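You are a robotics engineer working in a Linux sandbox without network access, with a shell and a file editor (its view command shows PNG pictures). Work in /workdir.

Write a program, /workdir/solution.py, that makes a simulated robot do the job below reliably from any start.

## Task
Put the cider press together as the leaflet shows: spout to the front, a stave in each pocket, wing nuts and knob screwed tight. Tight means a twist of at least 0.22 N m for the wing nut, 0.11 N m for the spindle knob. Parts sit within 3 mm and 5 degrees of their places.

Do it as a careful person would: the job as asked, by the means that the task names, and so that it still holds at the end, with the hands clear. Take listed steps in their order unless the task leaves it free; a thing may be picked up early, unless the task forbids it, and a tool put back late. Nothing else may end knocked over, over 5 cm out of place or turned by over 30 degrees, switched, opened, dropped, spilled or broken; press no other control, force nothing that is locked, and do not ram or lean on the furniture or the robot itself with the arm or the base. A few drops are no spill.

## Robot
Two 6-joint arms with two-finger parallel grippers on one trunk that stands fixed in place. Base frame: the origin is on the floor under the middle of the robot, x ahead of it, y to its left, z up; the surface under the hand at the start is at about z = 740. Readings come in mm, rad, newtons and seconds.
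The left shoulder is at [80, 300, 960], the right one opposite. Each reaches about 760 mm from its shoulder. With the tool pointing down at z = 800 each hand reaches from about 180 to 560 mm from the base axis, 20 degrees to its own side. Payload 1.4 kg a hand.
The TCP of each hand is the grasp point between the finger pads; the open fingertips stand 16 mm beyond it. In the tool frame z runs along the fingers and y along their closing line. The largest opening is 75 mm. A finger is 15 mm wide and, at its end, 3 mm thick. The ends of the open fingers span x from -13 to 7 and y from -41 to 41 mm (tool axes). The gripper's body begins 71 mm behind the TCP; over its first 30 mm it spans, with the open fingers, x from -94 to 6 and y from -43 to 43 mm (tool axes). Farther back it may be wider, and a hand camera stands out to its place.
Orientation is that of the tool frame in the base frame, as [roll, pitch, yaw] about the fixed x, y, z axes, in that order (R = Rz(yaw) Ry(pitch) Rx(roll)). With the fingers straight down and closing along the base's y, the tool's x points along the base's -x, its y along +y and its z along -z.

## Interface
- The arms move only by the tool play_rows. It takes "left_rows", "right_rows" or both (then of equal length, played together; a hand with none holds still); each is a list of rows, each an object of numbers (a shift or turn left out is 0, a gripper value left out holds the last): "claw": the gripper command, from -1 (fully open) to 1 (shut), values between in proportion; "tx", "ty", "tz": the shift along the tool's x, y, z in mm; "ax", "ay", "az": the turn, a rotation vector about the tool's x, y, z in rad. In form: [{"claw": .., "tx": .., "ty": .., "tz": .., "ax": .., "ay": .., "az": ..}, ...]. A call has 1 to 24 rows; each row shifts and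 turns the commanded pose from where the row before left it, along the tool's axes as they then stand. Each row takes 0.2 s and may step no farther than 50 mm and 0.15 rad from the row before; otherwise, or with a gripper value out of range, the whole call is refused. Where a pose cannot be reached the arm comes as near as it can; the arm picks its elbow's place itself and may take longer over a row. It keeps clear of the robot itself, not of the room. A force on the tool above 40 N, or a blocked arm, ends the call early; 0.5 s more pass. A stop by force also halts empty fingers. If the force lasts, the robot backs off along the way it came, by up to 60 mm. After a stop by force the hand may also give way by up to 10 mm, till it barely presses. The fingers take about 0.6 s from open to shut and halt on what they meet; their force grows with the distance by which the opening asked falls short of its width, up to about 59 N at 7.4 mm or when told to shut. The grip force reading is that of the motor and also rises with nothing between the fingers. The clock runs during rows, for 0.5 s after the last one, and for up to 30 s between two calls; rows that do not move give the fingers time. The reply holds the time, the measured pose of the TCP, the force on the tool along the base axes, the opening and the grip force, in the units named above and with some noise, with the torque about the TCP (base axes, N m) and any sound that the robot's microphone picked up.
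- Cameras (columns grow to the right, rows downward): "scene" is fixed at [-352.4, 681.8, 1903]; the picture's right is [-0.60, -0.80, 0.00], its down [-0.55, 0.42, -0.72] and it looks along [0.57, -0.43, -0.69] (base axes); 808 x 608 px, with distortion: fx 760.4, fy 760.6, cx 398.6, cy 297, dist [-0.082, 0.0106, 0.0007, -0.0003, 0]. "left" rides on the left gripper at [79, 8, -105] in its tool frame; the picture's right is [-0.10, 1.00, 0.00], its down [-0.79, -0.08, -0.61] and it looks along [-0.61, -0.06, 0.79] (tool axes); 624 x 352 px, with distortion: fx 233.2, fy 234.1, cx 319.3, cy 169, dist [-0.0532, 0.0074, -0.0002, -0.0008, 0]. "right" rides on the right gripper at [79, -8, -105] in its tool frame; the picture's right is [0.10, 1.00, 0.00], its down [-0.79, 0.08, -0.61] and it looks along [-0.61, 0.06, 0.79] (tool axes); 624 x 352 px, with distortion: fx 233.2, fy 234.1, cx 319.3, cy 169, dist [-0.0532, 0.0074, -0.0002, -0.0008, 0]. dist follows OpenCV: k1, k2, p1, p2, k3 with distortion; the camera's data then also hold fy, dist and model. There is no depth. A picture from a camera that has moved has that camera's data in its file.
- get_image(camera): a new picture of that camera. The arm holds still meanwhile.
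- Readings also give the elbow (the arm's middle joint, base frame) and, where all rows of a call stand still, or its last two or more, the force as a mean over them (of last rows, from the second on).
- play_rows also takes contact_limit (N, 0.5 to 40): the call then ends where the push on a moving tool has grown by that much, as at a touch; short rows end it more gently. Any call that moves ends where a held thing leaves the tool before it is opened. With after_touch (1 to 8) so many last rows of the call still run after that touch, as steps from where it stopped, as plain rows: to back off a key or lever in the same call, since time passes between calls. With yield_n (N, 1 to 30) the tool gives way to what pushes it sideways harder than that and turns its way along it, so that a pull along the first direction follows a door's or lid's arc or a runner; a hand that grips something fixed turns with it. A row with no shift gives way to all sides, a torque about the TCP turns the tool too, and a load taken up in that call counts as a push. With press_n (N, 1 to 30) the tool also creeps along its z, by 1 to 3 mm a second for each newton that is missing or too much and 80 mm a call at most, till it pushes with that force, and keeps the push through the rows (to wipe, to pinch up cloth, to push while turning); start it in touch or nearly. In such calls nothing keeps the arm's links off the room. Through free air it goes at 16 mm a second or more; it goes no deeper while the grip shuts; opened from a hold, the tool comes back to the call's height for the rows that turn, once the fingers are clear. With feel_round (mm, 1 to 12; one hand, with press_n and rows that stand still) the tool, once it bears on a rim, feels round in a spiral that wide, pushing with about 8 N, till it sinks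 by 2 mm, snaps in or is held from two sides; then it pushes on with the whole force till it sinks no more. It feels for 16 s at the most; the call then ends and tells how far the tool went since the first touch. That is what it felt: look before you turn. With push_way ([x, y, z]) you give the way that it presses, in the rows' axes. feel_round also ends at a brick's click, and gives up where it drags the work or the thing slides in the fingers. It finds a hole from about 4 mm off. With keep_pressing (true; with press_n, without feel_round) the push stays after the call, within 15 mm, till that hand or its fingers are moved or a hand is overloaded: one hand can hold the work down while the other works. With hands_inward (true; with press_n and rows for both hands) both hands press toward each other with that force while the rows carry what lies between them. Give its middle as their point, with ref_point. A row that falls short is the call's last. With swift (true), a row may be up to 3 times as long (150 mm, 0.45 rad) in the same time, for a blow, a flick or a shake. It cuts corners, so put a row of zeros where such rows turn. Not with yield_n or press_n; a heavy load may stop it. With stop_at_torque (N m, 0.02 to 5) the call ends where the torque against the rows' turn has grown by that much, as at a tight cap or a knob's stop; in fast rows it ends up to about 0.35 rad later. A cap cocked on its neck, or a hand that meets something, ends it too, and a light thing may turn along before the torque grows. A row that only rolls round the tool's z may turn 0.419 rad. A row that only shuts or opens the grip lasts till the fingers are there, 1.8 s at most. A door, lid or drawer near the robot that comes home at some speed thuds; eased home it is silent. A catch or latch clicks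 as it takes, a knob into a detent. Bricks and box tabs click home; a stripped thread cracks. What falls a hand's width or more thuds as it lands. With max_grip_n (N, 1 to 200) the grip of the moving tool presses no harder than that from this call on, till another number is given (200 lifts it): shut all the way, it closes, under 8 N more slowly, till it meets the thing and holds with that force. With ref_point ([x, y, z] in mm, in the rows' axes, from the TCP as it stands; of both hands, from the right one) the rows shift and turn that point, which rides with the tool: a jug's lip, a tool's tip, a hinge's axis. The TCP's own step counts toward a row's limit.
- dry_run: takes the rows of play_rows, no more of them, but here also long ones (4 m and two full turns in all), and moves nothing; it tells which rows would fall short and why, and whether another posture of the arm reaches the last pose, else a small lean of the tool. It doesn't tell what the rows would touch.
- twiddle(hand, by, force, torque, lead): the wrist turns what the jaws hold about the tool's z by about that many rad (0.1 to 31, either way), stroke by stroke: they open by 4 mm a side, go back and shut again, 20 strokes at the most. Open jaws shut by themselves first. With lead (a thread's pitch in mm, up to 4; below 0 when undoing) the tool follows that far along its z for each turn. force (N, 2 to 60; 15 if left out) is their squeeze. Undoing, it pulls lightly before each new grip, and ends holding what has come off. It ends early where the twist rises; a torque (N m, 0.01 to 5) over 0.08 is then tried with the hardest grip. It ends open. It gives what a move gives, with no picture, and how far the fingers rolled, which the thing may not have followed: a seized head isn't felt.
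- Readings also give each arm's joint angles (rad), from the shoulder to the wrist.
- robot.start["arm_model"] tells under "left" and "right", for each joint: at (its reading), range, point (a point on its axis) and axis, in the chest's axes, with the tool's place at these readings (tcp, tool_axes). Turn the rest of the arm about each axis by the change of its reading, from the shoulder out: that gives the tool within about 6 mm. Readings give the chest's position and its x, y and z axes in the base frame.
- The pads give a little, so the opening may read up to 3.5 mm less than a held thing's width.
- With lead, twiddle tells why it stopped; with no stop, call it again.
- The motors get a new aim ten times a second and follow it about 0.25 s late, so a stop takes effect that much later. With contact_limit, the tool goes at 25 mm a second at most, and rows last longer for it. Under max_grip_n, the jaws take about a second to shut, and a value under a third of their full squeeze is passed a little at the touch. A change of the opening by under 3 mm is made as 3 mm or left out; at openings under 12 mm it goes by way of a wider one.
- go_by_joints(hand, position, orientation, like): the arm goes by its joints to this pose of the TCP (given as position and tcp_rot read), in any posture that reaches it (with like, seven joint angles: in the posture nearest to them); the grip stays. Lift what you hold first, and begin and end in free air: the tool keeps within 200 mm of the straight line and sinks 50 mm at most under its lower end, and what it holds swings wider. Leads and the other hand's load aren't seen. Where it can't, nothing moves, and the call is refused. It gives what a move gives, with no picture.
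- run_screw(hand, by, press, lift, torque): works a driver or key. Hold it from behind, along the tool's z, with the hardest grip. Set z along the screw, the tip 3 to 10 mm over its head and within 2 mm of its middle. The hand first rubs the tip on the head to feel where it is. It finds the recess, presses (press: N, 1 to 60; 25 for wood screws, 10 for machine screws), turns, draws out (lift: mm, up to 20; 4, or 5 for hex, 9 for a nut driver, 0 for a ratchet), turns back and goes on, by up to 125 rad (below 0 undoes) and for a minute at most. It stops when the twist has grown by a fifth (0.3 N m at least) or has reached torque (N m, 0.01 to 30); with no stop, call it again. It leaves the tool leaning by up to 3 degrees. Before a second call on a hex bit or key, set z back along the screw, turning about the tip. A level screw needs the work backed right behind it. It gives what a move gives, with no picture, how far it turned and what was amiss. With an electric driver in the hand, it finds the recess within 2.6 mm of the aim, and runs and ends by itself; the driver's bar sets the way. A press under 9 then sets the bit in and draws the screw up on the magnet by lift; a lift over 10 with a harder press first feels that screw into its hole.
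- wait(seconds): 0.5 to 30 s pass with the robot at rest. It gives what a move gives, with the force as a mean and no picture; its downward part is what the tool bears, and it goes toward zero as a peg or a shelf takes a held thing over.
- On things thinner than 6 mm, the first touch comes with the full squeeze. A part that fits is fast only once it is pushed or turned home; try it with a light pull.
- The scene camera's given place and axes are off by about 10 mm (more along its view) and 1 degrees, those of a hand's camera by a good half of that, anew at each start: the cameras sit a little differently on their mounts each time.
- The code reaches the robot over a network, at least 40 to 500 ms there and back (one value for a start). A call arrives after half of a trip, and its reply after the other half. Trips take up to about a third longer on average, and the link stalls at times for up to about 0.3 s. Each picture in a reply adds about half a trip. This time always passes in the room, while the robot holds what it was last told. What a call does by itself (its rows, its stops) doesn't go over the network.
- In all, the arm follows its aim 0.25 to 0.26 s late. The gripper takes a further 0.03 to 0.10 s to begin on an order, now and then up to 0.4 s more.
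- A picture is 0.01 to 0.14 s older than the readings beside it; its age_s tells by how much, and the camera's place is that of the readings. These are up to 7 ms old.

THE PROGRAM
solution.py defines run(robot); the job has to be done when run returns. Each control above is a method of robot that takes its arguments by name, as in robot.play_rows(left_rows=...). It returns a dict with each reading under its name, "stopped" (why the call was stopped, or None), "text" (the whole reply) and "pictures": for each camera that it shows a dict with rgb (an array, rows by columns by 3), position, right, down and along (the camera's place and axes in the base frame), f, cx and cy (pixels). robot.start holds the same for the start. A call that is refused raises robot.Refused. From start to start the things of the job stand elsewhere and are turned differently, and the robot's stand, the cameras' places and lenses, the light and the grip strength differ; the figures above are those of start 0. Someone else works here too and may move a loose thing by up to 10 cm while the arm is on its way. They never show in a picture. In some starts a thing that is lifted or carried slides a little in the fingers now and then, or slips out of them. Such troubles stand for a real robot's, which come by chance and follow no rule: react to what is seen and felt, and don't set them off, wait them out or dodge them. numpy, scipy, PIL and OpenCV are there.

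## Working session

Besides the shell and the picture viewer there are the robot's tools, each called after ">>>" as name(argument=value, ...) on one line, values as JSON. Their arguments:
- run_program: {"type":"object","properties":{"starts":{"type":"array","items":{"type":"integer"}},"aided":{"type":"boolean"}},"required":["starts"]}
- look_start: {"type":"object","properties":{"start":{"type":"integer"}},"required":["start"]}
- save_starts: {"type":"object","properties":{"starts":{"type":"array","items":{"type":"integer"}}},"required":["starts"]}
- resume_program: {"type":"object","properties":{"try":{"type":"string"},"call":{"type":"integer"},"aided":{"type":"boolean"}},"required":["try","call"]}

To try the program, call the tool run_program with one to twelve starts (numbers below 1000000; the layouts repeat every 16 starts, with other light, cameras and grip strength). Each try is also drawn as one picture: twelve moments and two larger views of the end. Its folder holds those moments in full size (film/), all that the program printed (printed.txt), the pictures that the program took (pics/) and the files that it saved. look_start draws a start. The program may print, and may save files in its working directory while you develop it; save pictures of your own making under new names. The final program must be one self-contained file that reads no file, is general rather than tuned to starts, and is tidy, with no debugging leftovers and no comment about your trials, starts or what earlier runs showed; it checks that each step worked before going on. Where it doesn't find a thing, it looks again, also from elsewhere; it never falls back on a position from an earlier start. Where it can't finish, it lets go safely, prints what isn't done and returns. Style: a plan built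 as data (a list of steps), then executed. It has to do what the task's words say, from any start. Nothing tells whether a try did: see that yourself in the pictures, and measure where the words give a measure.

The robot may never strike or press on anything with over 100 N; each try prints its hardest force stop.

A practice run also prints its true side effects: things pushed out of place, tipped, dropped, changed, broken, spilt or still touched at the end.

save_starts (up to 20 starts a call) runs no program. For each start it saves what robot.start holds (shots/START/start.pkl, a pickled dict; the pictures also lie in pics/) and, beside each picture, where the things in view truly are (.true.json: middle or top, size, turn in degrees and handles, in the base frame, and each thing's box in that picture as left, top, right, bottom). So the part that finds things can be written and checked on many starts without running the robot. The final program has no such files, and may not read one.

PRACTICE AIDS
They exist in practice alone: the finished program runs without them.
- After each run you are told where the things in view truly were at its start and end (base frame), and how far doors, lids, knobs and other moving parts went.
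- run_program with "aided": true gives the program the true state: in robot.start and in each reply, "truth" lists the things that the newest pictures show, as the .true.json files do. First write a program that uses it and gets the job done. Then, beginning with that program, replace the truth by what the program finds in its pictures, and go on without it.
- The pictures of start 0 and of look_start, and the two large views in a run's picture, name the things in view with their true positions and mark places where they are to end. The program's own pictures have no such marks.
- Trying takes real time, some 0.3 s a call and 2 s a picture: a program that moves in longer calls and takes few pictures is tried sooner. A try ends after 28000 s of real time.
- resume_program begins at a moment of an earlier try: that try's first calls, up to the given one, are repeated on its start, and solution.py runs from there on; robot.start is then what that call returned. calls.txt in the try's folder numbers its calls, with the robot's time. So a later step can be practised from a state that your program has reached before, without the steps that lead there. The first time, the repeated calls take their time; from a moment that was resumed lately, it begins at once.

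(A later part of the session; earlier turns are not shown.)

```bash
cd /workdir; cat /tmp/s1.txt | cut -c1-220 | tail -40; echo; cat /tmp/s2.txt | cut -c1-220 | tail -40; wc -l src/*.py; ps aux | grep python | head
```

```text
040:100 50s leaflet 52!; pan 41; wheel 20; base 58; rack 64; plate 23; hoop 31; yoke 25; cradle 23; rest 0!; nut 1 0!; nut 2 0!; knob 3!; rest 2!; nut 1 18; nut 2 0!; rest 34; nut 2 23; knob* e25 m30/13[689, -362, 751]
040:101 47s leaflet 44!; pan 65!; wheel 22!; base 62; rack 77; plate 25; hoop 51; yoke 42; cradle 22; rest 12; nut 1 13; nut 2 11; knob 6; cradle e9 m205/-9[731, 92, 754]; knob e10 m48/0[699, -324, 751]

037:7 49s leaflet 35!; pan 91; wheel 51; base 69; rack 71; plate 22; hoop 36; yoke 30; cradle 33; rest 19; nut 1 17; nut 2 15; knob 10
038:18 49s leaflet 22!; pan 76; wheel 23; base 53; rack 70; plate 27; hoop 52; yoke 45; cradle 15; rest 0!; nut 1 0!; nut 2 0!; knob 5!; rest 2!; nut 1 0!; nut 2 0!; rest 0!; nut 1 0!; nut 2 0!; rest 1!; nut 1 16; nut 2 
   205 src/a_geom.py
    38 src/a_hue.py
   140 src/b_mesh.py
    84 src/c_hand.py
   208 src/d_vision.py
    96 src/e_parts.py
   216 src/f_belief.py
    14 src/g_paint.py
   304 src/h_sight.py
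   142 src/i_grips.py
   198 src/j_plan.py
   109 src/k_paths.py
    87 src/l_arms.py
    40 src/m_steps.py
   165 src/n_look.py
   259 src/o_handle.py
    87 src/p_screw.py
   167 src/q_job.py
  2559 total
agent    11221  0.0  0.0   4320  2652 ?        S    00:46   0:00 grep python
```

```bash
cd /workdir; cat src/p_screw.py src/q_job.py src/l_arms.py
```

```text
# ---------------------------------------------------------------- screwing

# For each kind of screw: its width between the pads, the opening that passes round it, the pads' height on it,
# its pitch, and the angles from its wings to the pads between which closing fingers take hold of it.
Screw = collections.namedtuple("Screw", "width opening height pitch window")
SCREWS = {"nut": Screw(18.8, 58, 12, 1.5, (-60 * DEG, 15 * DEG)), "knob": Screw(26, 40, 13.5, 1.25, (-PI, PI))}
WING_ON_PAD = -24 * DEG
HEADINGS = degrees(-180, 175, 5)


def screw_tools(axis, screw, headings, tilt):
    """The tool's poses round a screw's axis."""
    return axis @ turn(2, np.asarray(headings)) @ tool_pose((0, 0, screw.height), 0, tilt) @ shift(*-PAD)


def find_sweep(belief, name, seat):
    """The hand and tilt that turn a screw farthest in one stroke, and the headings of that stroke, clockwise."""
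    screw, home = SCREWS[kind_of(name)], unturned(belief.pose(belief.parent[name]) @ seat)
    sweeps = []
    for hand, tilt in itertools.product(HANDS, degrees(10, 70, 10)):
        tools = screw_tools(home, screw, HEADINGS, tilt)
        free = joint_room(belief.joints_to_read(hand, np.array([tools, moved(tools, 12 * UP)]))).min(0) > LEAST_ROOM
        if free.any():
            free[free] = Room(belief, hand, [name], False).clearance(tools[free], screw.opening) > 0
            span = max((list(run) for ok, run in itertools.groupby(range(len(free)), free.__getitem__) if ok),
                       key=len, default=[])[::-1]
            sweeps.append((min(len(span), 31) - 4 * abs(tilt - 0.5), hand, tilt, HEADINGS[span]))
    if not sweeps or max(sweep[0] for sweep in sweeps) < 6:
        raise Mishap(f"no hand can turn the {name}")
    return max(sweeps, key=lambda sweep: sweep[0])[1:]


class Fitter(Handler):
    """Arms that also run nuts and knobs down their threads."""

    def screw_down(self, name, seat, torque):
        """Turn a screw stroke by stroke till it lies on its seat and bears well over the twist asked for."""
        belief, screw = self.belief, SCREWS[kind_of(name)]
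        hand, tilt, headings = find_sweep(belief, name, seat)

        def axis():
            return unturned(belief.pose(belief.parent[name]) @ seat) @ shift(z=(inv(seat) @ belief.local[name])[2, 3])

        def heading():
            closing = (inv(axis()) @ belief.pose(hand))[:3, 1]
            return math.atan2(-closing[0], closing[1])

        def swing(to, **options):
            count = math.ceil(abs(to - heading()) / 0.13 + 0.01)
            return self.trace(hand, screw_tools(axis(), screw, np.linspace(heading(), to, count + 1)[1:], tilt), **options)

        middle = screw_tools(axis(), screw, headings[len(headings) // 2], tilt)
        self.make_way(hand, screw_tools(axis(), screw, headings, tilt), screw.opening)
        self.travel(hand, belief.joints_to_read(hand, moved(middle, 35 * way_out(middle))), screw.opening)
        self.look(hand, name)
        self.steer(hand, screw_tools(axis(), screw, headings[len(headings) // 2], tilt), 10)
        stalls = 0
        for _ in range(60):
            self.look(hand, name, most=2)
            wings = yaw_of(inv(axis()) @ belief.pose(name))
            askew = wrap(headings - wings, PI)
            first = np.flatnonzero((askew > screw.window[0]) & (askew < screw.window[1]))[0]
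            swing(headings[first])
            self.play(hand, [self.aim[hand]], 0)
            if abs(belief.opening[hand] + 1.5 - screw.width) > 3:
                raise Mishap(f"the fingers closed to {belief.opening[hand]} mm on the {name}")
            tight = not swing(headings[-1], stop_at_torque=torque) and self.tighten(hand, axis(), torque, headings[-1] - heading())
            went = heading() - headings[first] + min(askew[first] - WING_ON_PAD, 0)
            self.play(hand, [self.aim[hand]], screw.opening)
            belief.local[name] = belief.local[name] @ stand(0, 0, screw.pitch * went / (2 * PI), went)
            belief.loosen(name, spread((0.1, 0.1, 0.4), (0.5, 0.5, 15)))
            stalls = stalls + 1 if tight and (not stalls or went > -45 * DEG) else int(tight)
            if stalls == 2:
                self.back_off(hand)
                self.look(hand, name)
                return
        raise Mishap(f"the {name} does not get tight")

    def tighten(self, hand, axis, torque, room):
        """Turn on in small steps; the answer says whether the twist stayed well above the one asked for."""
        tool, twists = self.belief.pose(hand), []
        for angle in np.arange(0, max(room, -50 * DEG), -4 * DEG)[1:]:
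            self.trace(hand, [axis @ turn(2, angle) @ inv(axis) @ tool] * 2)
            twists.append(self.twist(hand, axis))
            if len(twists) > 2 and np.mean(twists[-3:]) > 2 * torque + 0.05:
                return True
        return False
# ---------------------------------------------------------------- the job

ATTEMPTS = 10
EASY = 7.0
# How far apart the spare places are in each wider search, and the cost up to which that search is not needed.
SPARE_ROUNDS = ((100, 14), (55, 45))


def seat_under(belief, name, step, seats, above=2.5):
    """The seat on which a thing sits, no more than so far above it, with the yaw that it has there; or None."""
    pose, height = inv(belief.pose(step.on)) @ belief.pose(name), shape_of(name).middle[2]
    for seat in seats:
        off = inv(seat) @ pose
        askew = min(abs(wrap(yaw_of(off) - yaw)) for yaw in step.yaws)
        if length(off[:2, 3]) < 2.6 and -4 < off[2, 3] < above and lean_of(off) < 5 * DEG + 1 / height and askew < 0.15:
            return seat
    return None


class Job(Fitter):
    """The steps of the plan, each tried again after a mishap."""

    def __init__(self, robot):
        super().__init__(robot)
        self.seated, self.free_seats, self.failed, self.at_work = [], {}, [], None

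    def do(self, step):
        self.failed, self.at_work = [], None
        for attempt in range(ATTEMPTS):
            try:
                if self.at_work:
                    self.recover(self.at_work)
                return self.fit(step)
            except (Mishap, self.robot.Refused) as mishap:
                print(f"{step.name}: {mishap}")
        raise Mishap(f"the {step.name} is not in its place")

    def choose(self, step):
        """The thing for a step: the one at work, else the nearest of its kind that is easily taken there."""
        belief = self.belief
        names = [name for name in PARTS if kind_of(name) == step.name and name not in self.seated]
        for name in (step.on, *names):
            if name not in belief.local:
                self.find(next((holder for holder, held in CONTENTS.items() if name in held and holder not in belief.local), name))
        names.sort(key=lambda name: belief.pose(name)[0, 3])
        if step.name not in self.free_seats:
            self.free_seats[step.name] = pocket_order(belief, names[-1], step) if step.name == "stave" else list(step.seats)
        if self.at_work in names or len(names) == 1:
            return self.at_work if self.at_work in names else names[0]
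        costs = []
        while len(costs) < len(names) and min(costs, default=np.inf) > EASY:
            found = Transfers(belief, names[len(costs)], seat_places(step, self.next_seats(step))).search()
            costs.append(found.cost if found else 100)
        return names[np.argmin(costs)]

    def next_seats(self, step):
        return self.free_seats[step.name][:1 if step.name == "stave" else None]

    def fit(self, step):
        belief, name = self.belief, self.choose(step)
        self.clear_way(step, name)
        free, seats, above = self.free_seats[step.name], self.next_seats(step), step.entry + 1 if step.torque else 2.5
        if belief.parent[name] in HANDS or seat_under(belief, name, step, seats, above) is None:
            self.bring(name, seat_places(step, seats), seat_places(step._replace(drops=step.drops[:1]), free[len(seats):]))
        if seat_under(belief, name, step, seats, above) is None:
            self.inspect(name)
        if (seat := seat_under(belief, name, step, seats, above)) is None:
            raise Mishap(f"the {name} does not sit right")
        belief.hang(name, step.on)
        if step.torque:
            self.screw_down(name, seat, step.torque)
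            if seat_under(belief, name, step, [seat]) is None:
                raise Mishap(f"the {name} is tight above its seat")
        belief.pin(name, step.on, seat @ turn(2, yaw_of(inv(seat) @ belief.local[name])), spread((0.8, 0.8, 0.4), (2, 2, 90)))
        free[:] = [other for other in free if other is not seat]
        self.seated.append(name)

    def clear_way(self, step, name):
        """Move aside any loose part that lies where this step's thing is to come down."""
        belief = self.belief
        way = np.concatenate([apply(belief.pose(step.on) @ seat @ shift(z=z), shape_of(name).cloud())
                              for seat in step.seats for z in range(0, 60, 10)])
        for other in belief.things():
            if other in PARTS and other not in (name, *self.seated) and belief.parent[other] is None:
                if shape_of(other).distances(apply(inv(belief.pose(other)), way)).min() < 15:
                    self.bring(other, spare_places(belief, other, belief.middle(step.on), 70))

    def bring(self, name, goals, vias=()):
        """Take a thing to one of some places, by way of the table or some others if one grip will not do."""
        belief, self.at_work = self.belief, name
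        for _ in range(10):
            held = self.grips.get(belief.parent[name])
            transfer = Transfers(belief, name, goals, failed=self.failed, held=held).search()
            for apart, good in SPARE_ROUNDS:
                if transfer is None or transfer.cost > good:
                    search = Transfers(belief, name, goals, failed=self.failed, held=held).search
                    transfer = search([*vias, *spare_places(belief, name, apart=apart)]) or transfer
            if transfer is None:
                self.open_up(name, goals)
                continue
            self.failed.append((transfer.hand, transfer.grip, transfer.place if held else None))
            if held:
                self.put(name, transfer.place)
            else:
                self.fetch(name, transfer.hand, transfer.grip)
            self.failed.pop()
            if held and any(transfer.place is goal for goal in goals):
                return
        raise Mishap(f"the {name} does not get to its place")

    def open_up(self, name, goals):
        """No grip will do: move aside a loose part that is in the hand's way, or pull the thing nearer."""
        belief = self.belief
        if belief.parent[name] not in HANDS:
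            near = {other: length(belief.middle(other) - belief.middle(name)) - shape_of(other).radius
                    for other in belief.children(None) if other in PARTS and other != name}
            for other in sorted((other for other in near if near[other] < 120), key=near.get):
                if Transfers(belief, name, goals, without=[other]).search(spare_places(belief, name)):
                    self.bring(other, spare_places(belief, other, belief.middle(name)))
                    self.at_work = name
                    return
            if kind_of(name) in HOOKS and (hook := find_hook(belief, name)):
                self.drag(name, *hook)
                return self.inspect(name) or self.find(name)
        raise Mishap(f"no grip takes the {name} to its place")

    def recover(self, name):
        """After a mishap: get clear, and see where the thing at work is now."""
        belief = self.belief
        if (hand := belief.parent.get(name)) in HANDS:
            self.steer(hand, moved(belief.pose(hand), lift_for(belief, name) * UP), 8, push=NO_PUSH)
            self.see_hold(name, hand)
            return
        for hand in HANDS:
            if hand in self.grips:
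                self.steer(hand, belief.pose(hand), opening=self.grips.pop(hand).opening, push=NO_PUSH)
            if Room(belief, hand).clearance(belief.pose(hand)[None], belief.opening[hand])[0] < 8:
                self.back_off(hand)
        if belief.is_lost(name) or not self.inspect(name):
            self.find(name)

    def withdraw(self):
        """Set down whatever is still held, and take both hands well away."""
        for hand in HANDS:
            for name in self.belief.children(hand):
                try:
                    self.bring(name, spare_places(self.belief, name))
                except (Mishap, self.robot.Refused):
                    self.steer(hand, moved(self.belief.pose(hand), -300 * UP), contact_limit=10)
                    self.play(hand, [self.aim[hand]], FULL_OPENING)
                    self.belief.forget(name)
                    self.back_off(hand)
        for hand in HANDS:
            if not self.go(hand, REST[hand]):
                self.back_off(hand)


def run(robot):
    job, left = Job(robot), list(PLAN)
    try:
        job.survey()
        while left:
            job.do(left[0])
            left.pop(0)
    except (Mishap, robot.Refused) as mishap:
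        print(f"Giving up: {mishap}.  Not done: {', '.join(step.name for step in left)}.")
    job.withdraw()
# ---------------------------------------------------------------- moving the arms

# How far each joint trails its aim for friction, and how far it gives for each N m.
DEADBAND = np.array([0.05, 0.24, 0.16, 0.08, 0.08, 0.08]) * DEG
SOFTNESS = np.array([0.72, 0.72, 0.72, 5.7, 5.7, 5.7]) * DEG
ROW_MM, ROW_RAD, MOST_ROWS = 32.0, 0.11, 24
NO_PUSH = np.zeros(3)


class Mishap(Exception):
    """Something went otherwise than planned; a new look and a new try may mend it."""


class Arms:
    """The robot's controls, with the belief kept up to date."""

    def __init__(self, robot):
        self.robot, self.reply, self.belief = robot, robot.start, Belief()
        self.belief.begin(self.reply, self.reply["pictures"]["scene"])
        self.aim = {hand: tool_read(self.reply, hand) for hand in HANDS}
        self.sag = {hand: np.zeros(6) for hand in HANDS}

    def view(self, camera):
        return View(self.belief, camera, self.robot.get_image(camera=camera)["pictures"][camera])

    def play(self, hand, aims, opening=None, **options):
        """Command the tool through some poses; the answer says whether it got through them."""
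        aims = [pose for a, b in zip([self.aim[hand], *aims], aims) for pose in line(a, b, 48, 0.145)]
        rows = [dict(zip(("tx", "ty", "tz", "ax", "ay", "az"), six_of(inv(a) @ b).tolist()))
                for a, b in zip([self.aim[hand], *aims], aims)]
        if opening is not None:
            rows[0]["claw"] = float(np.clip(1 - 2 * opening / FULL_OPENING, -1, 1))
        for k in range(0, len(rows), MOST_ROWS):
            self.reply = self.robot.play_rows(**{hand + "_rows": rows[k:k + MOST_ROWS]}, **options)
            self.belief.read(self.reply)
            if self.reply["stopped"] or "out of reach" in self.reply["text"]:
                self.aim[hand] = tool_read(self.reply, hand)
                return False
        self.aim[hand] = aims[-1]
        return True

    def drive(self, hand, joints, opening=None, push=None, **options):
        """Take the joints through some readings, leading each by its friction and its load.

        A push (N, in the base's axes) is what the tool would exert if it were held at those readings.  Without one
        the way is taken to be free, and what the arm falls short tells the load's weight.
        """
        belief, frames = self.belief, links(hand, joints)
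        weight, centre = belief.load(hand)
        went = np.diff(np.r_[[belief.joints[hand]], joints], axis=0)
        lead = DEADBAND * np.clip(went / (0.15 * DEG), -1, 1) + self.sag[hand]
        lead += SOFTNESS * joint_torques(frames, centre, weight * UP + (0 if push is None else push))
        done = self.play(hand, list(links(hand, joints + lead)[-1]), opening, **options)
        self.short = joints[-1] - belief.joints[hand]
        if done and push is None:
            short, per_newton = self.short.copy(), SOFTNESS * joint_torques(frames, centre, UP)[-1]
            for name in belief.children(hand):
                more = per_newton @ short / (per_newton @ per_newton + (1.2 * DEG / weight) ** 2)
                belief.weights[kind_of(name)] += more
                short -= more * per_newton
            self.sag[hand] = np.clip(self.sag[hand] + short - 0.7 * np.clip(short, -0.2 * DEG, 0.2 * DEG), -DEG, DEG)
        return done

    def follow(self, hand, postures, opening=None):
        """Go by the joints through some postures, halting briefly at each."""
        joints = []
        for start, end in zip([self.belief.joints[hand], *postures], postures):
            tools = links(hand, np.linspace(start, end, 9))[-1]
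            rows = 8 * np.max([gap(a, b) for a, b in zip(tools, tools[1:])], 0) / (ROW_MM, ROW_RAD)
            part = np.linspace(0, 1, math.ceil(rows.max() * 1.15) + 2)[1:, None]
            joints += list(start + (end - start) * (part - 0.15 * np.sin(2 * PI * part) / (2 * PI)))
        return self.drive(hand, np.array(joints), opening)

    def trace(self, hand, poses, push=NO_PUSH, **options):
        """Go through some true poses while in touch with something."""
        tools = np.array([self.belief.reading_for(hand, pose) for pose in poses])
        return self.drive(hand, joints_for(hand, tools), push=push, **options)

    def twist(self, hand, axis):
        """The torque (N m) with which the last move left the tool pressing clockwise about a frame's z."""
        twists = adjoint(inv(axis)) @ joint_twists(self.belief.arm(hand)[0])
        return -np.linalg.solve(twists.T, self.short / SOFTNESS)[5]

    def steer(self, hand, pose, pace=ROW_MM, opening=None, **options):
        """Go straight to where the tool truly is at a pose."""
        tools = line(tool_read(self.reply, hand), self.belief.reading_for(hand, pose), pace, ROW_RAD)
        return self.drive(hand, joints_for(hand, tools), opening, **options)
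```

```bash
cd /workdir; cat src/o_handle.py src/m_steps.py
```

```text
# ---------------------------------------------------------------- taking and putting

# Where a held thing may wait beside or above the height from which it comes down.
STANDOFFS = np.array([(r * math.cos(a), r * math.sin(a), z) for z in (16, 8, 0)
                      for r, a in ((0, 0), *((20, a) for a in degrees(0, 330, 30)))])
# How a thing may have been nudged where it lies, and how it may have slid between the pads, a little or far.
NUDGED = spread((9, 9, 1), (1, 1, 9))
SLID, SLID_FAR = spread((5, 0.3, 5), (1.5, 9, 1.5)), spread((15, 1, 15), (8, 25, 8))
# Fingers that close to less than this hold nothing.
EMPTY = 1.5


def mating_points(name):
    """Where a thing first meets its place."""
    height = {"pan": 12.0, "yoke": 18.0}.get(kind_of(name))
    return np.array([(0, y, height) for y in (-POST_Y, POST_Y)] if height else [(0, 0, 0.0)])


def points_round(pose, name):
    """Points that an onlooker should see of a thing at a pose and of what it goes onto or into."""
    around = [(r * math.cos(a), r * math.sin(a), z) for r, z in ((20, 4), (20, -9)) for a in degrees(0, 300, 60)]
    body = shape_of(name).cloud()
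    return apply(pose, np.r_[(mating_points(name)[:, None] + around).reshape(-1, 3), body[::len(body) // 16 + 1] * 1.05])


def give_of(name):
    """How much more than usual a thing creeps between the pads, by its weight."""
    return 0.3 + WEIGHTS[kind_of(name)] / 4


class Handler(Scout):
    """Arms that take things and put them in their places."""

    def __init__(self, robot):
        super().__init__(robot)
        self.grips = {}

    def play(self, hand, aims, opening=None, **options):
        done = super().play(hand, aims, opening, **options)
        for name in self.belief.children(hand):
            if self.belief.opening[hand] < EMPTY:
                self.belief.hang(name, None)
                self.belief.lose(name)
                raise Mishap(f"the {name} has slipped out of the fingers")
        return done

    def sight(self, name, hand, first):
        """See a thing with a hand's camera; at the first sight it, or its holder, may have been nudged."""
        belief = self.belief
        loose = belief.parent[name] if belief.parent[name] in CONTENTS else name
        belief.loosen(name, spread(0.5, 0.5))
        view = self.look(hand, skip=[loose, *belief.children(loose)])
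        seen = view.match(loose, slack=belief.own_axes(loose, NUDGED, shift(*belief.middle(loose))) if first else None)
        if not (seen if loose == name else view.match(name, slack=PERCHED)):
            raise Mishap(f"the {name} is not where it was")

    def fetch(self, name, hand, grip):
        """Take a thing, checking by eye where it lies and by the opening that it is held."""
        belief = self.belief

        def tool(far=0.0):
            pose = belief.pose(name) @ grip.pose
            return moved(pose, far * way_out(pose))

        planned = tool()
        self.make_way(hand, [planned, tool(BACK_OFF)], grip.opening)
        self.travel(hand, belief.joints_to_read(hand, tool(BACK_OFF)), grip.opening)
        for far in (22, 0):
            self.sight(name, hand, far > 0)
            if np.greater(gap(planned, tool()), (10, 0.2)).any():
                raise Mishap(f"the {name} has moved")
            if Room(belief, hand, [name], False).clearance(tool()[None], grip.opening)[0] < -2.5:
                raise Mishap(f"the hand has no room at the {name}")
            self.steer(hand, tool(far), 12)
        for _ in range(3):
            if gap(belief.pose(hand), tool())[0] > 1.2:
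                self.steer(hand, tool())
        self.play(hand, [self.aim[hand]], 0)
        width = belief.opening[hand]
        self.grips[hand] = grip._replace(width=width)
        if not max(grip.width - 4, EMPTY) < width < grip.width + 1.5:
            raise Mishap(f"the fingers closed to {width} mm on the {name}")
        rise = lift_for(belief, name)
        belief.hang(name, hand)
        belief.local[name] = belief.local[name] @ grip.pose @ inv(grip.settled)
        belief.loosen(name, spread((0.6, 3, 0.6), (3, 1.5 * give_of(name), 3)), belief.pose(hand) @ shift(*PAD))
        if grip.square:
            into = adjoint(grip.settled @ shift(*PAD))
            square = spread((50, 0.3, 50), (grip.square, 50, grip.square))
            belief.pin(name, hand, inv(grip.settled), into @ square @ into.T)
        self.steer(hand, moved(belief.pose(hand), rise * UP), 8)
        self.see_hold(name, hand)

    def drag(self, name, hand, tool, pull):
        """Pull a ring nearer with the shut fingers hooked inside its rim."""
        belief, hook = self.belief, inv(self.belief.pose(name)) @ tool
        self.make_way(hand, [tool, moved(tool, pull)], 0)
        self.travel(hand, belief.joints_to_read(hand, moved(tool, 25 * UP)), 0)
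        self.sight(name, hand, True)
        self.steer(hand, belief.pose(name) @ hook, 8)
        self.steer(hand, moved(belief.pose(name) @ hook, pull), 8, push=NO_PUSH)
        belief.local[name] = moved(belief.local[name], pull * (1 - 10 / length(pull)))
        belief.loosen(name, spread((8, 8, 0), (0, 0, 15)))
        self.steer(hand, moved(belief.pose(hand), 35 * UP - 8 * unit(pull)), 12)

    def see_hold(self, name, camera, *others, odds=15.0):
        """See how a thing sits in the fingers; the answer says whether the camera made it out."""
        belief, hand = self.belief, self.belief.parent[name]
        pads, grip = belief.pose(hand) @ shift(*PAD), self.grips[hand]
        belief.loosen(name, spread((0.5, 0.05, 0.5), (0.1, 1, 0.1)) * give_of(name) ** 2, pads)
        if abs(belief.opening[hand] - grip.width) > 2:
            self.grips[hand], odds = grip._replace(width=belief.opening[hand], firm=False), 3.0
        view = self.look(camera, *others, skip=[name], most=2)
        return any(view.match(name, slack=belief.own_axes(name, slack, pads), odds=more * odds)
                   for slack, more in ((SLID, 1), (SLID_FAR, 1.5)))

    def check_hold(self, name, camera, *others, odds=15.0):
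        """The same, where a hold that has changed much calls for a new plan."""
        hand = self.belief.parent[name]
        planned = self.grips[hand]
        seen = self.see_hold(name, camera, *others, odds=odds)
        changed = np.greater(gap(inv(planned.settled), self.belief.local[name]), (15, 6 * DEG)).any()
        if planned.firm and (changed or not self.grips[hand].firm):
            raise Mishap(f"the {name} has shifted in the fingers")
        return seen

    def tool_for(self, name, place, height=0.0):
        """The tool's pose with which the held thing is that far above its place."""
        return moved(self.belief.pose(place.parent) @ place.pose @ inv(self.belief.local[name]), height * UP)

    def off(self, name, place):
        """How a thing is off its place, in the axes of that place."""
        return six_of(inv(self.belief.pose(place.parent) @ place.pose) @ self.belief.pose(name))

    def put(self, name, place):
        belief, hand = self.belief, self.belief.parent[name]
        self.grips[hand] = self.grips[hand]._replace(settled=inv(belief.local[name]))
        width = self.grips[hand].width
        self.make_way(hand, [self.tool_for(name, place, height) for height in (0, place.rise)], width)
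        tools = np.array([moved(self.tool_for(name, place, place.rise), way) for way in STANDOFFS])
        joints = belief.joints_to_read(hand, tools)
        worth = np.minimum(Room(belief, hand).clearance(tools, width, held_points(belief, hand)), 12)
        worth += 300 * np.minimum(joint_room(joints) - LEAST_ROOM, 0)
        worth += STANDOFFS[:, 2] / 8 - np.hypot(*STANDOFFS.T[:2]) / 6
        self.travel(hand, joints[worth.argmax()])
        self.check_hold(name, hand)
        if place.twist:
            self.start_thread(name, place)
        elif place.final:
            self.insert(name, place)
            self.lower(name, place)
            self.check_hold(name, OTHER[hand], place.parent, odds=9)
            if length(self.off(name, place)[:2]) > 4.5:
                raise Mishap(f"the {name} is beside its place")
        else:
            self.steer(hand, self.tool_for(name, place, 5), 14, push=NO_PUSH)
        if not place.drop:
            self.steer(hand, self.tool_for(name, place, -1), 4, push=-belief.load(hand)[0] * UP)
        self.let_go(name, place)

    def align(self, name, place, height, attempt):
        """Bring a thing to a height above its place, by the hand's own camera and by the other's.

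        After a failed attempt the other camera looks from elsewhere, and a slide in the fingers is sooner believed.
        """
        belief, hand = self.belief, self.belief.parent[name]
        self.steer(hand, self.tool_for(name, place, height + 3))
        self.check_hold(name, hand, place.parent)
        low = arm_shapes(belief.links_at(hand, belief.joints_to_read(hand, self.tool_for(name, place))), FULL_OPENING / 2)
        for unlike in (hand, OTHER[hand])[::-1 if attempt % 2 else 1]:
            sight = belief.pose(name)[:3, 3] - belief.pose(unlike + " camera")[:3, 3]
            if not self.take_post(OTHER[hand], points_round(belief.pose(name), name), sight, low, unlike == hand):
                break
            if self.check_hold(name, OTHER[hand], place.parent, odds=4 if attempt else 9):
                break
        for _ in range(3):
            self.steer(hand, self.tool_for(name, place, height))
            if length(self.off(name, place)[:2]) < 1.2:
                break

    def insert(self, name, place):
        """Get a thing started in or on its place: straight in, else feeling round with a light touch."""
        hand, entry = self.belief.parent[name], place.rise - HOVER
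        for attempt in range(4):
            self.align(name, place, entry + 3, attempt)
            self.steer(hand, self.tool_for(name, place, entry - 6), 1.5, push=NO_PUSH)
            for radius in (2.5, 4.5):
                if self.off(name, place)[2] < entry - 3:
                    return
                self.feel_round(name, place, entry - 1, radius)
            if self.off(name, place)[2] < entry - 3:
                return
            self.steer(hand, self.tool_for(name, place, place.rise), push=NO_PUSH)
        raise Mishap(f"the {name} does not go in")

    def lower(self, name, place):
        """Take a started thing down in stages, working it free where it catches; the last bit it may slide by itself."""
        hand, radii = self.belief.parent[name], [2, 3, 4, 5, 3, 5]
        while (height := self.off(name, place)[2]) > 3:
            goal = max(height - (35 if height > 45 else 14), 0)
            self.steer(hand, self.tool_for(name, place, goal), 8 if height > 45 else 3, push=NO_PUSH)
            while (height := self.off(name, place)[2]) > goal + 3:
                if not radii:
                    if height < min(place.rise - HOVER - 6, 15):
                        return
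                    raise Mishap(f"the {name} sticks {height:.0f} mm above its place")
                self.feel_round(name, place, height - 1, radii.pop(0))
                if len(radii) % 2 == 0:
                    self.check_hold(name, OTHER[hand], place.parent, odds=4)
                self.steer(hand, self.tool_for(name, place, goal), 3, push=NO_PUSH)

    def feel_round(self, name, place, height, radius):
        """Slide a thing round in a spiral under a light push, turning it to and fro, and then try it deeper."""
        belief, hand = self.belief, self.belief.parent[name]
        part = np.linspace(0, 1, 22)
        ways = np.c_[np.cos(part * 6 * PI), np.sin(part * 6 * PI), 0 * part] * (0.2 + 0.8 * part[:, None]) * radius
        yaws = np.sin(part * 4 * PI) * part * min(radius / shape_of(name).radius, 0.07)
        middle, axis = belief.reading_for(hand, self.tool_for(name, place, height)), belief.local[name]
        tools = [moved(middle @ axis @ turn(2, yaw) @ inv(axis), way) for way, yaw in zip(ways, yaws)]
        self.drive(hand, joints_for(hand, np.array([*tools, middle, moved(middle, -4 * UP)])), push=-0.8 * UP)
        if place.parent in PARTS:
            belief.loosen(place.parent, spread((0.4, 0.4, 0), (0, 0, 0.2)))

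    def start_thread(self, name, place):
        """Press a nut or knob on its thread and turn it, till a light pull no longer lifts it."""
        hand = self.belief.parent[name]
        turned = [place._replace(pose=place.pose @ turn(2, -angle)) for angle in np.linspace(0, place.twist, 10)]
        for attempt in range(6):
            self.align(name, place, place.rise - HOVER + 3, attempt)
            self.steer(hand, self.tool_for(name, place), 1.5, push=-1.5 * UP)
            if attempt:
                self.feel_round(name, place, 0, 1.5 + 0.5 * attempt)
            self.trace(hand, [self.tool_for(name, each) for each in turned], -2.5 * UP)
            low = self.belief.pose(hand)
            self.steer(hand, moved(low, 8 * UP), 2, push=NO_PUSH)
            if self.belief.pose(hand)[2, 3] - low[2, 3] < 4.5:
                self.steer(hand, low, push=NO_PUSH)
                return
        raise Mishap(f"the {name} does not catch its thread")

    def let_go(self, name, place):
        """Open the fingers, draw back, and see where the thing has come to rest."""
        belief, hand = self.belief, self.belief.parent[name]
        belief.hang(name, place.parent)
        self.steer(hand, belief.pose(hand), opening=self.grips.pop(hand).opening, push=NO_PUSH)
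        belief.loosen(name, spread(1.5, 2))
        if not place.twist:
            belief.local[name] = shift(z=-place.drop) @ belief.local[name]
            belief.loosen(name, spread(4, 4))
            play = spread((1, 1, 0.4), (1.2, 1.2, 4)) if place.final else spread((4, 4, 1), (2, 2, 4))
            level = shift(*belief.pose(name)[:3, 3])
            belief.pin(name, place.parent, shift(z=-place.drop) @ place.pose, belief.own_axes(name, play, level))
        self.back_off(hand)
        if not self.look(hand, skip=[name]).match(name, slack=ASTRAY) and not self.inspect(name):
            raise Mishap(f"the {name} is not seen where it was let go")

    def back_off(self, hand):
        tool = self.belief.pose(hand)
        self.steer(hand, moved(tool, BACK_OFF * way_out(tool)), 15)
# ---------------------------------------------------------------- the plan

# A step puts a thing on another: the seats it may take, the yaws it may have there, how far above its seat it first
# meets what it goes onto or into, how far above the seat it may be let go, and the twist it must take (N m).
Step = collections.namedtuple("Step", "name on seats yaws entry drops torque", defaults=((0,), 0.0))
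YOKE_SEAT = 158.0
POCKETS = [turn(2, angle) @ shift(56, 0, 3.2) for angle in POCKET_ANGLES]
POSTS = [shift(0, side * POST_Y, YOKE_SEAT + 43.6) for side in (1, -1)]

PLAN = [
    Step("pan", "base", [shift(z=BASE_TOP)], [0], 179.2),
    *(Step("stave", "pan", POCKETS, ALONG, 17.8, (0, 4, 8, 12, 14)) for _ in POCKETS),
    Step("hoop", "pan", [shift(z=85.8)], ALL_ROUND, 17.4, (8, 11)),
    Step("plate", "pan", [shift(z=21)], ALL_ROUND, 85.2),
    Step("yoke", "base", [shift(z=YOKE_SEAT)], ALONG, 39.6),
    *(Step("washer", "base", POSTS, ALL_ROUND, 14.1, (5, 7, 9)) for _ in POSTS),
    *(Step("nut", "base", [post @ shift(z=2.5) for post in POSTS], ALL_ROUND, 11.6, (9,), 0.22) for _ in POSTS),
    Step("wheel", "yoke", [shift(z=80)], degrees(0, 270, 90), 22.4),
    Step("knob", "yoke", [shift(z=93.7)], ALL_ROUND, 9.0, (6,), 0.11)]
HOVER = 9.0


def seat_places(step, seats):
    return [Place(step.on, seat @ stand(0, 0, drop, yaw), step.entry - drop + HOVER, drop, 0.8 * (step.torque > 0),
                  (drop - step.drops[0]) / 4, True) for seat in seats for yaw in step.yaws for drop in step.drops]


def pocket_order(belief, stave, step):
    """The order of the pockets, planned backward: the one that is easiest beside all the others comes last."""
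    pan, left, order = belief.pose(step.on), list(step.seats), []
    while left:
        left.sort(key=lambda seat: (pan @ seat)[0, 3])
        costs = []
        while len(costs) < len(left) and min(costs, default=np.inf) > 4:
            seat = left[len(costs)]
            standing = [(shape_of(stave), pan @ other) for other in left if other is not seat]
            found = Transfers(belief, stave, seat_places(step, [seat]), standing, without=STAVES).search()
            costs.append(found.cost if found else 100)
        order.insert(0, left.pop(int(np.argmin(costs))))
    return order
```

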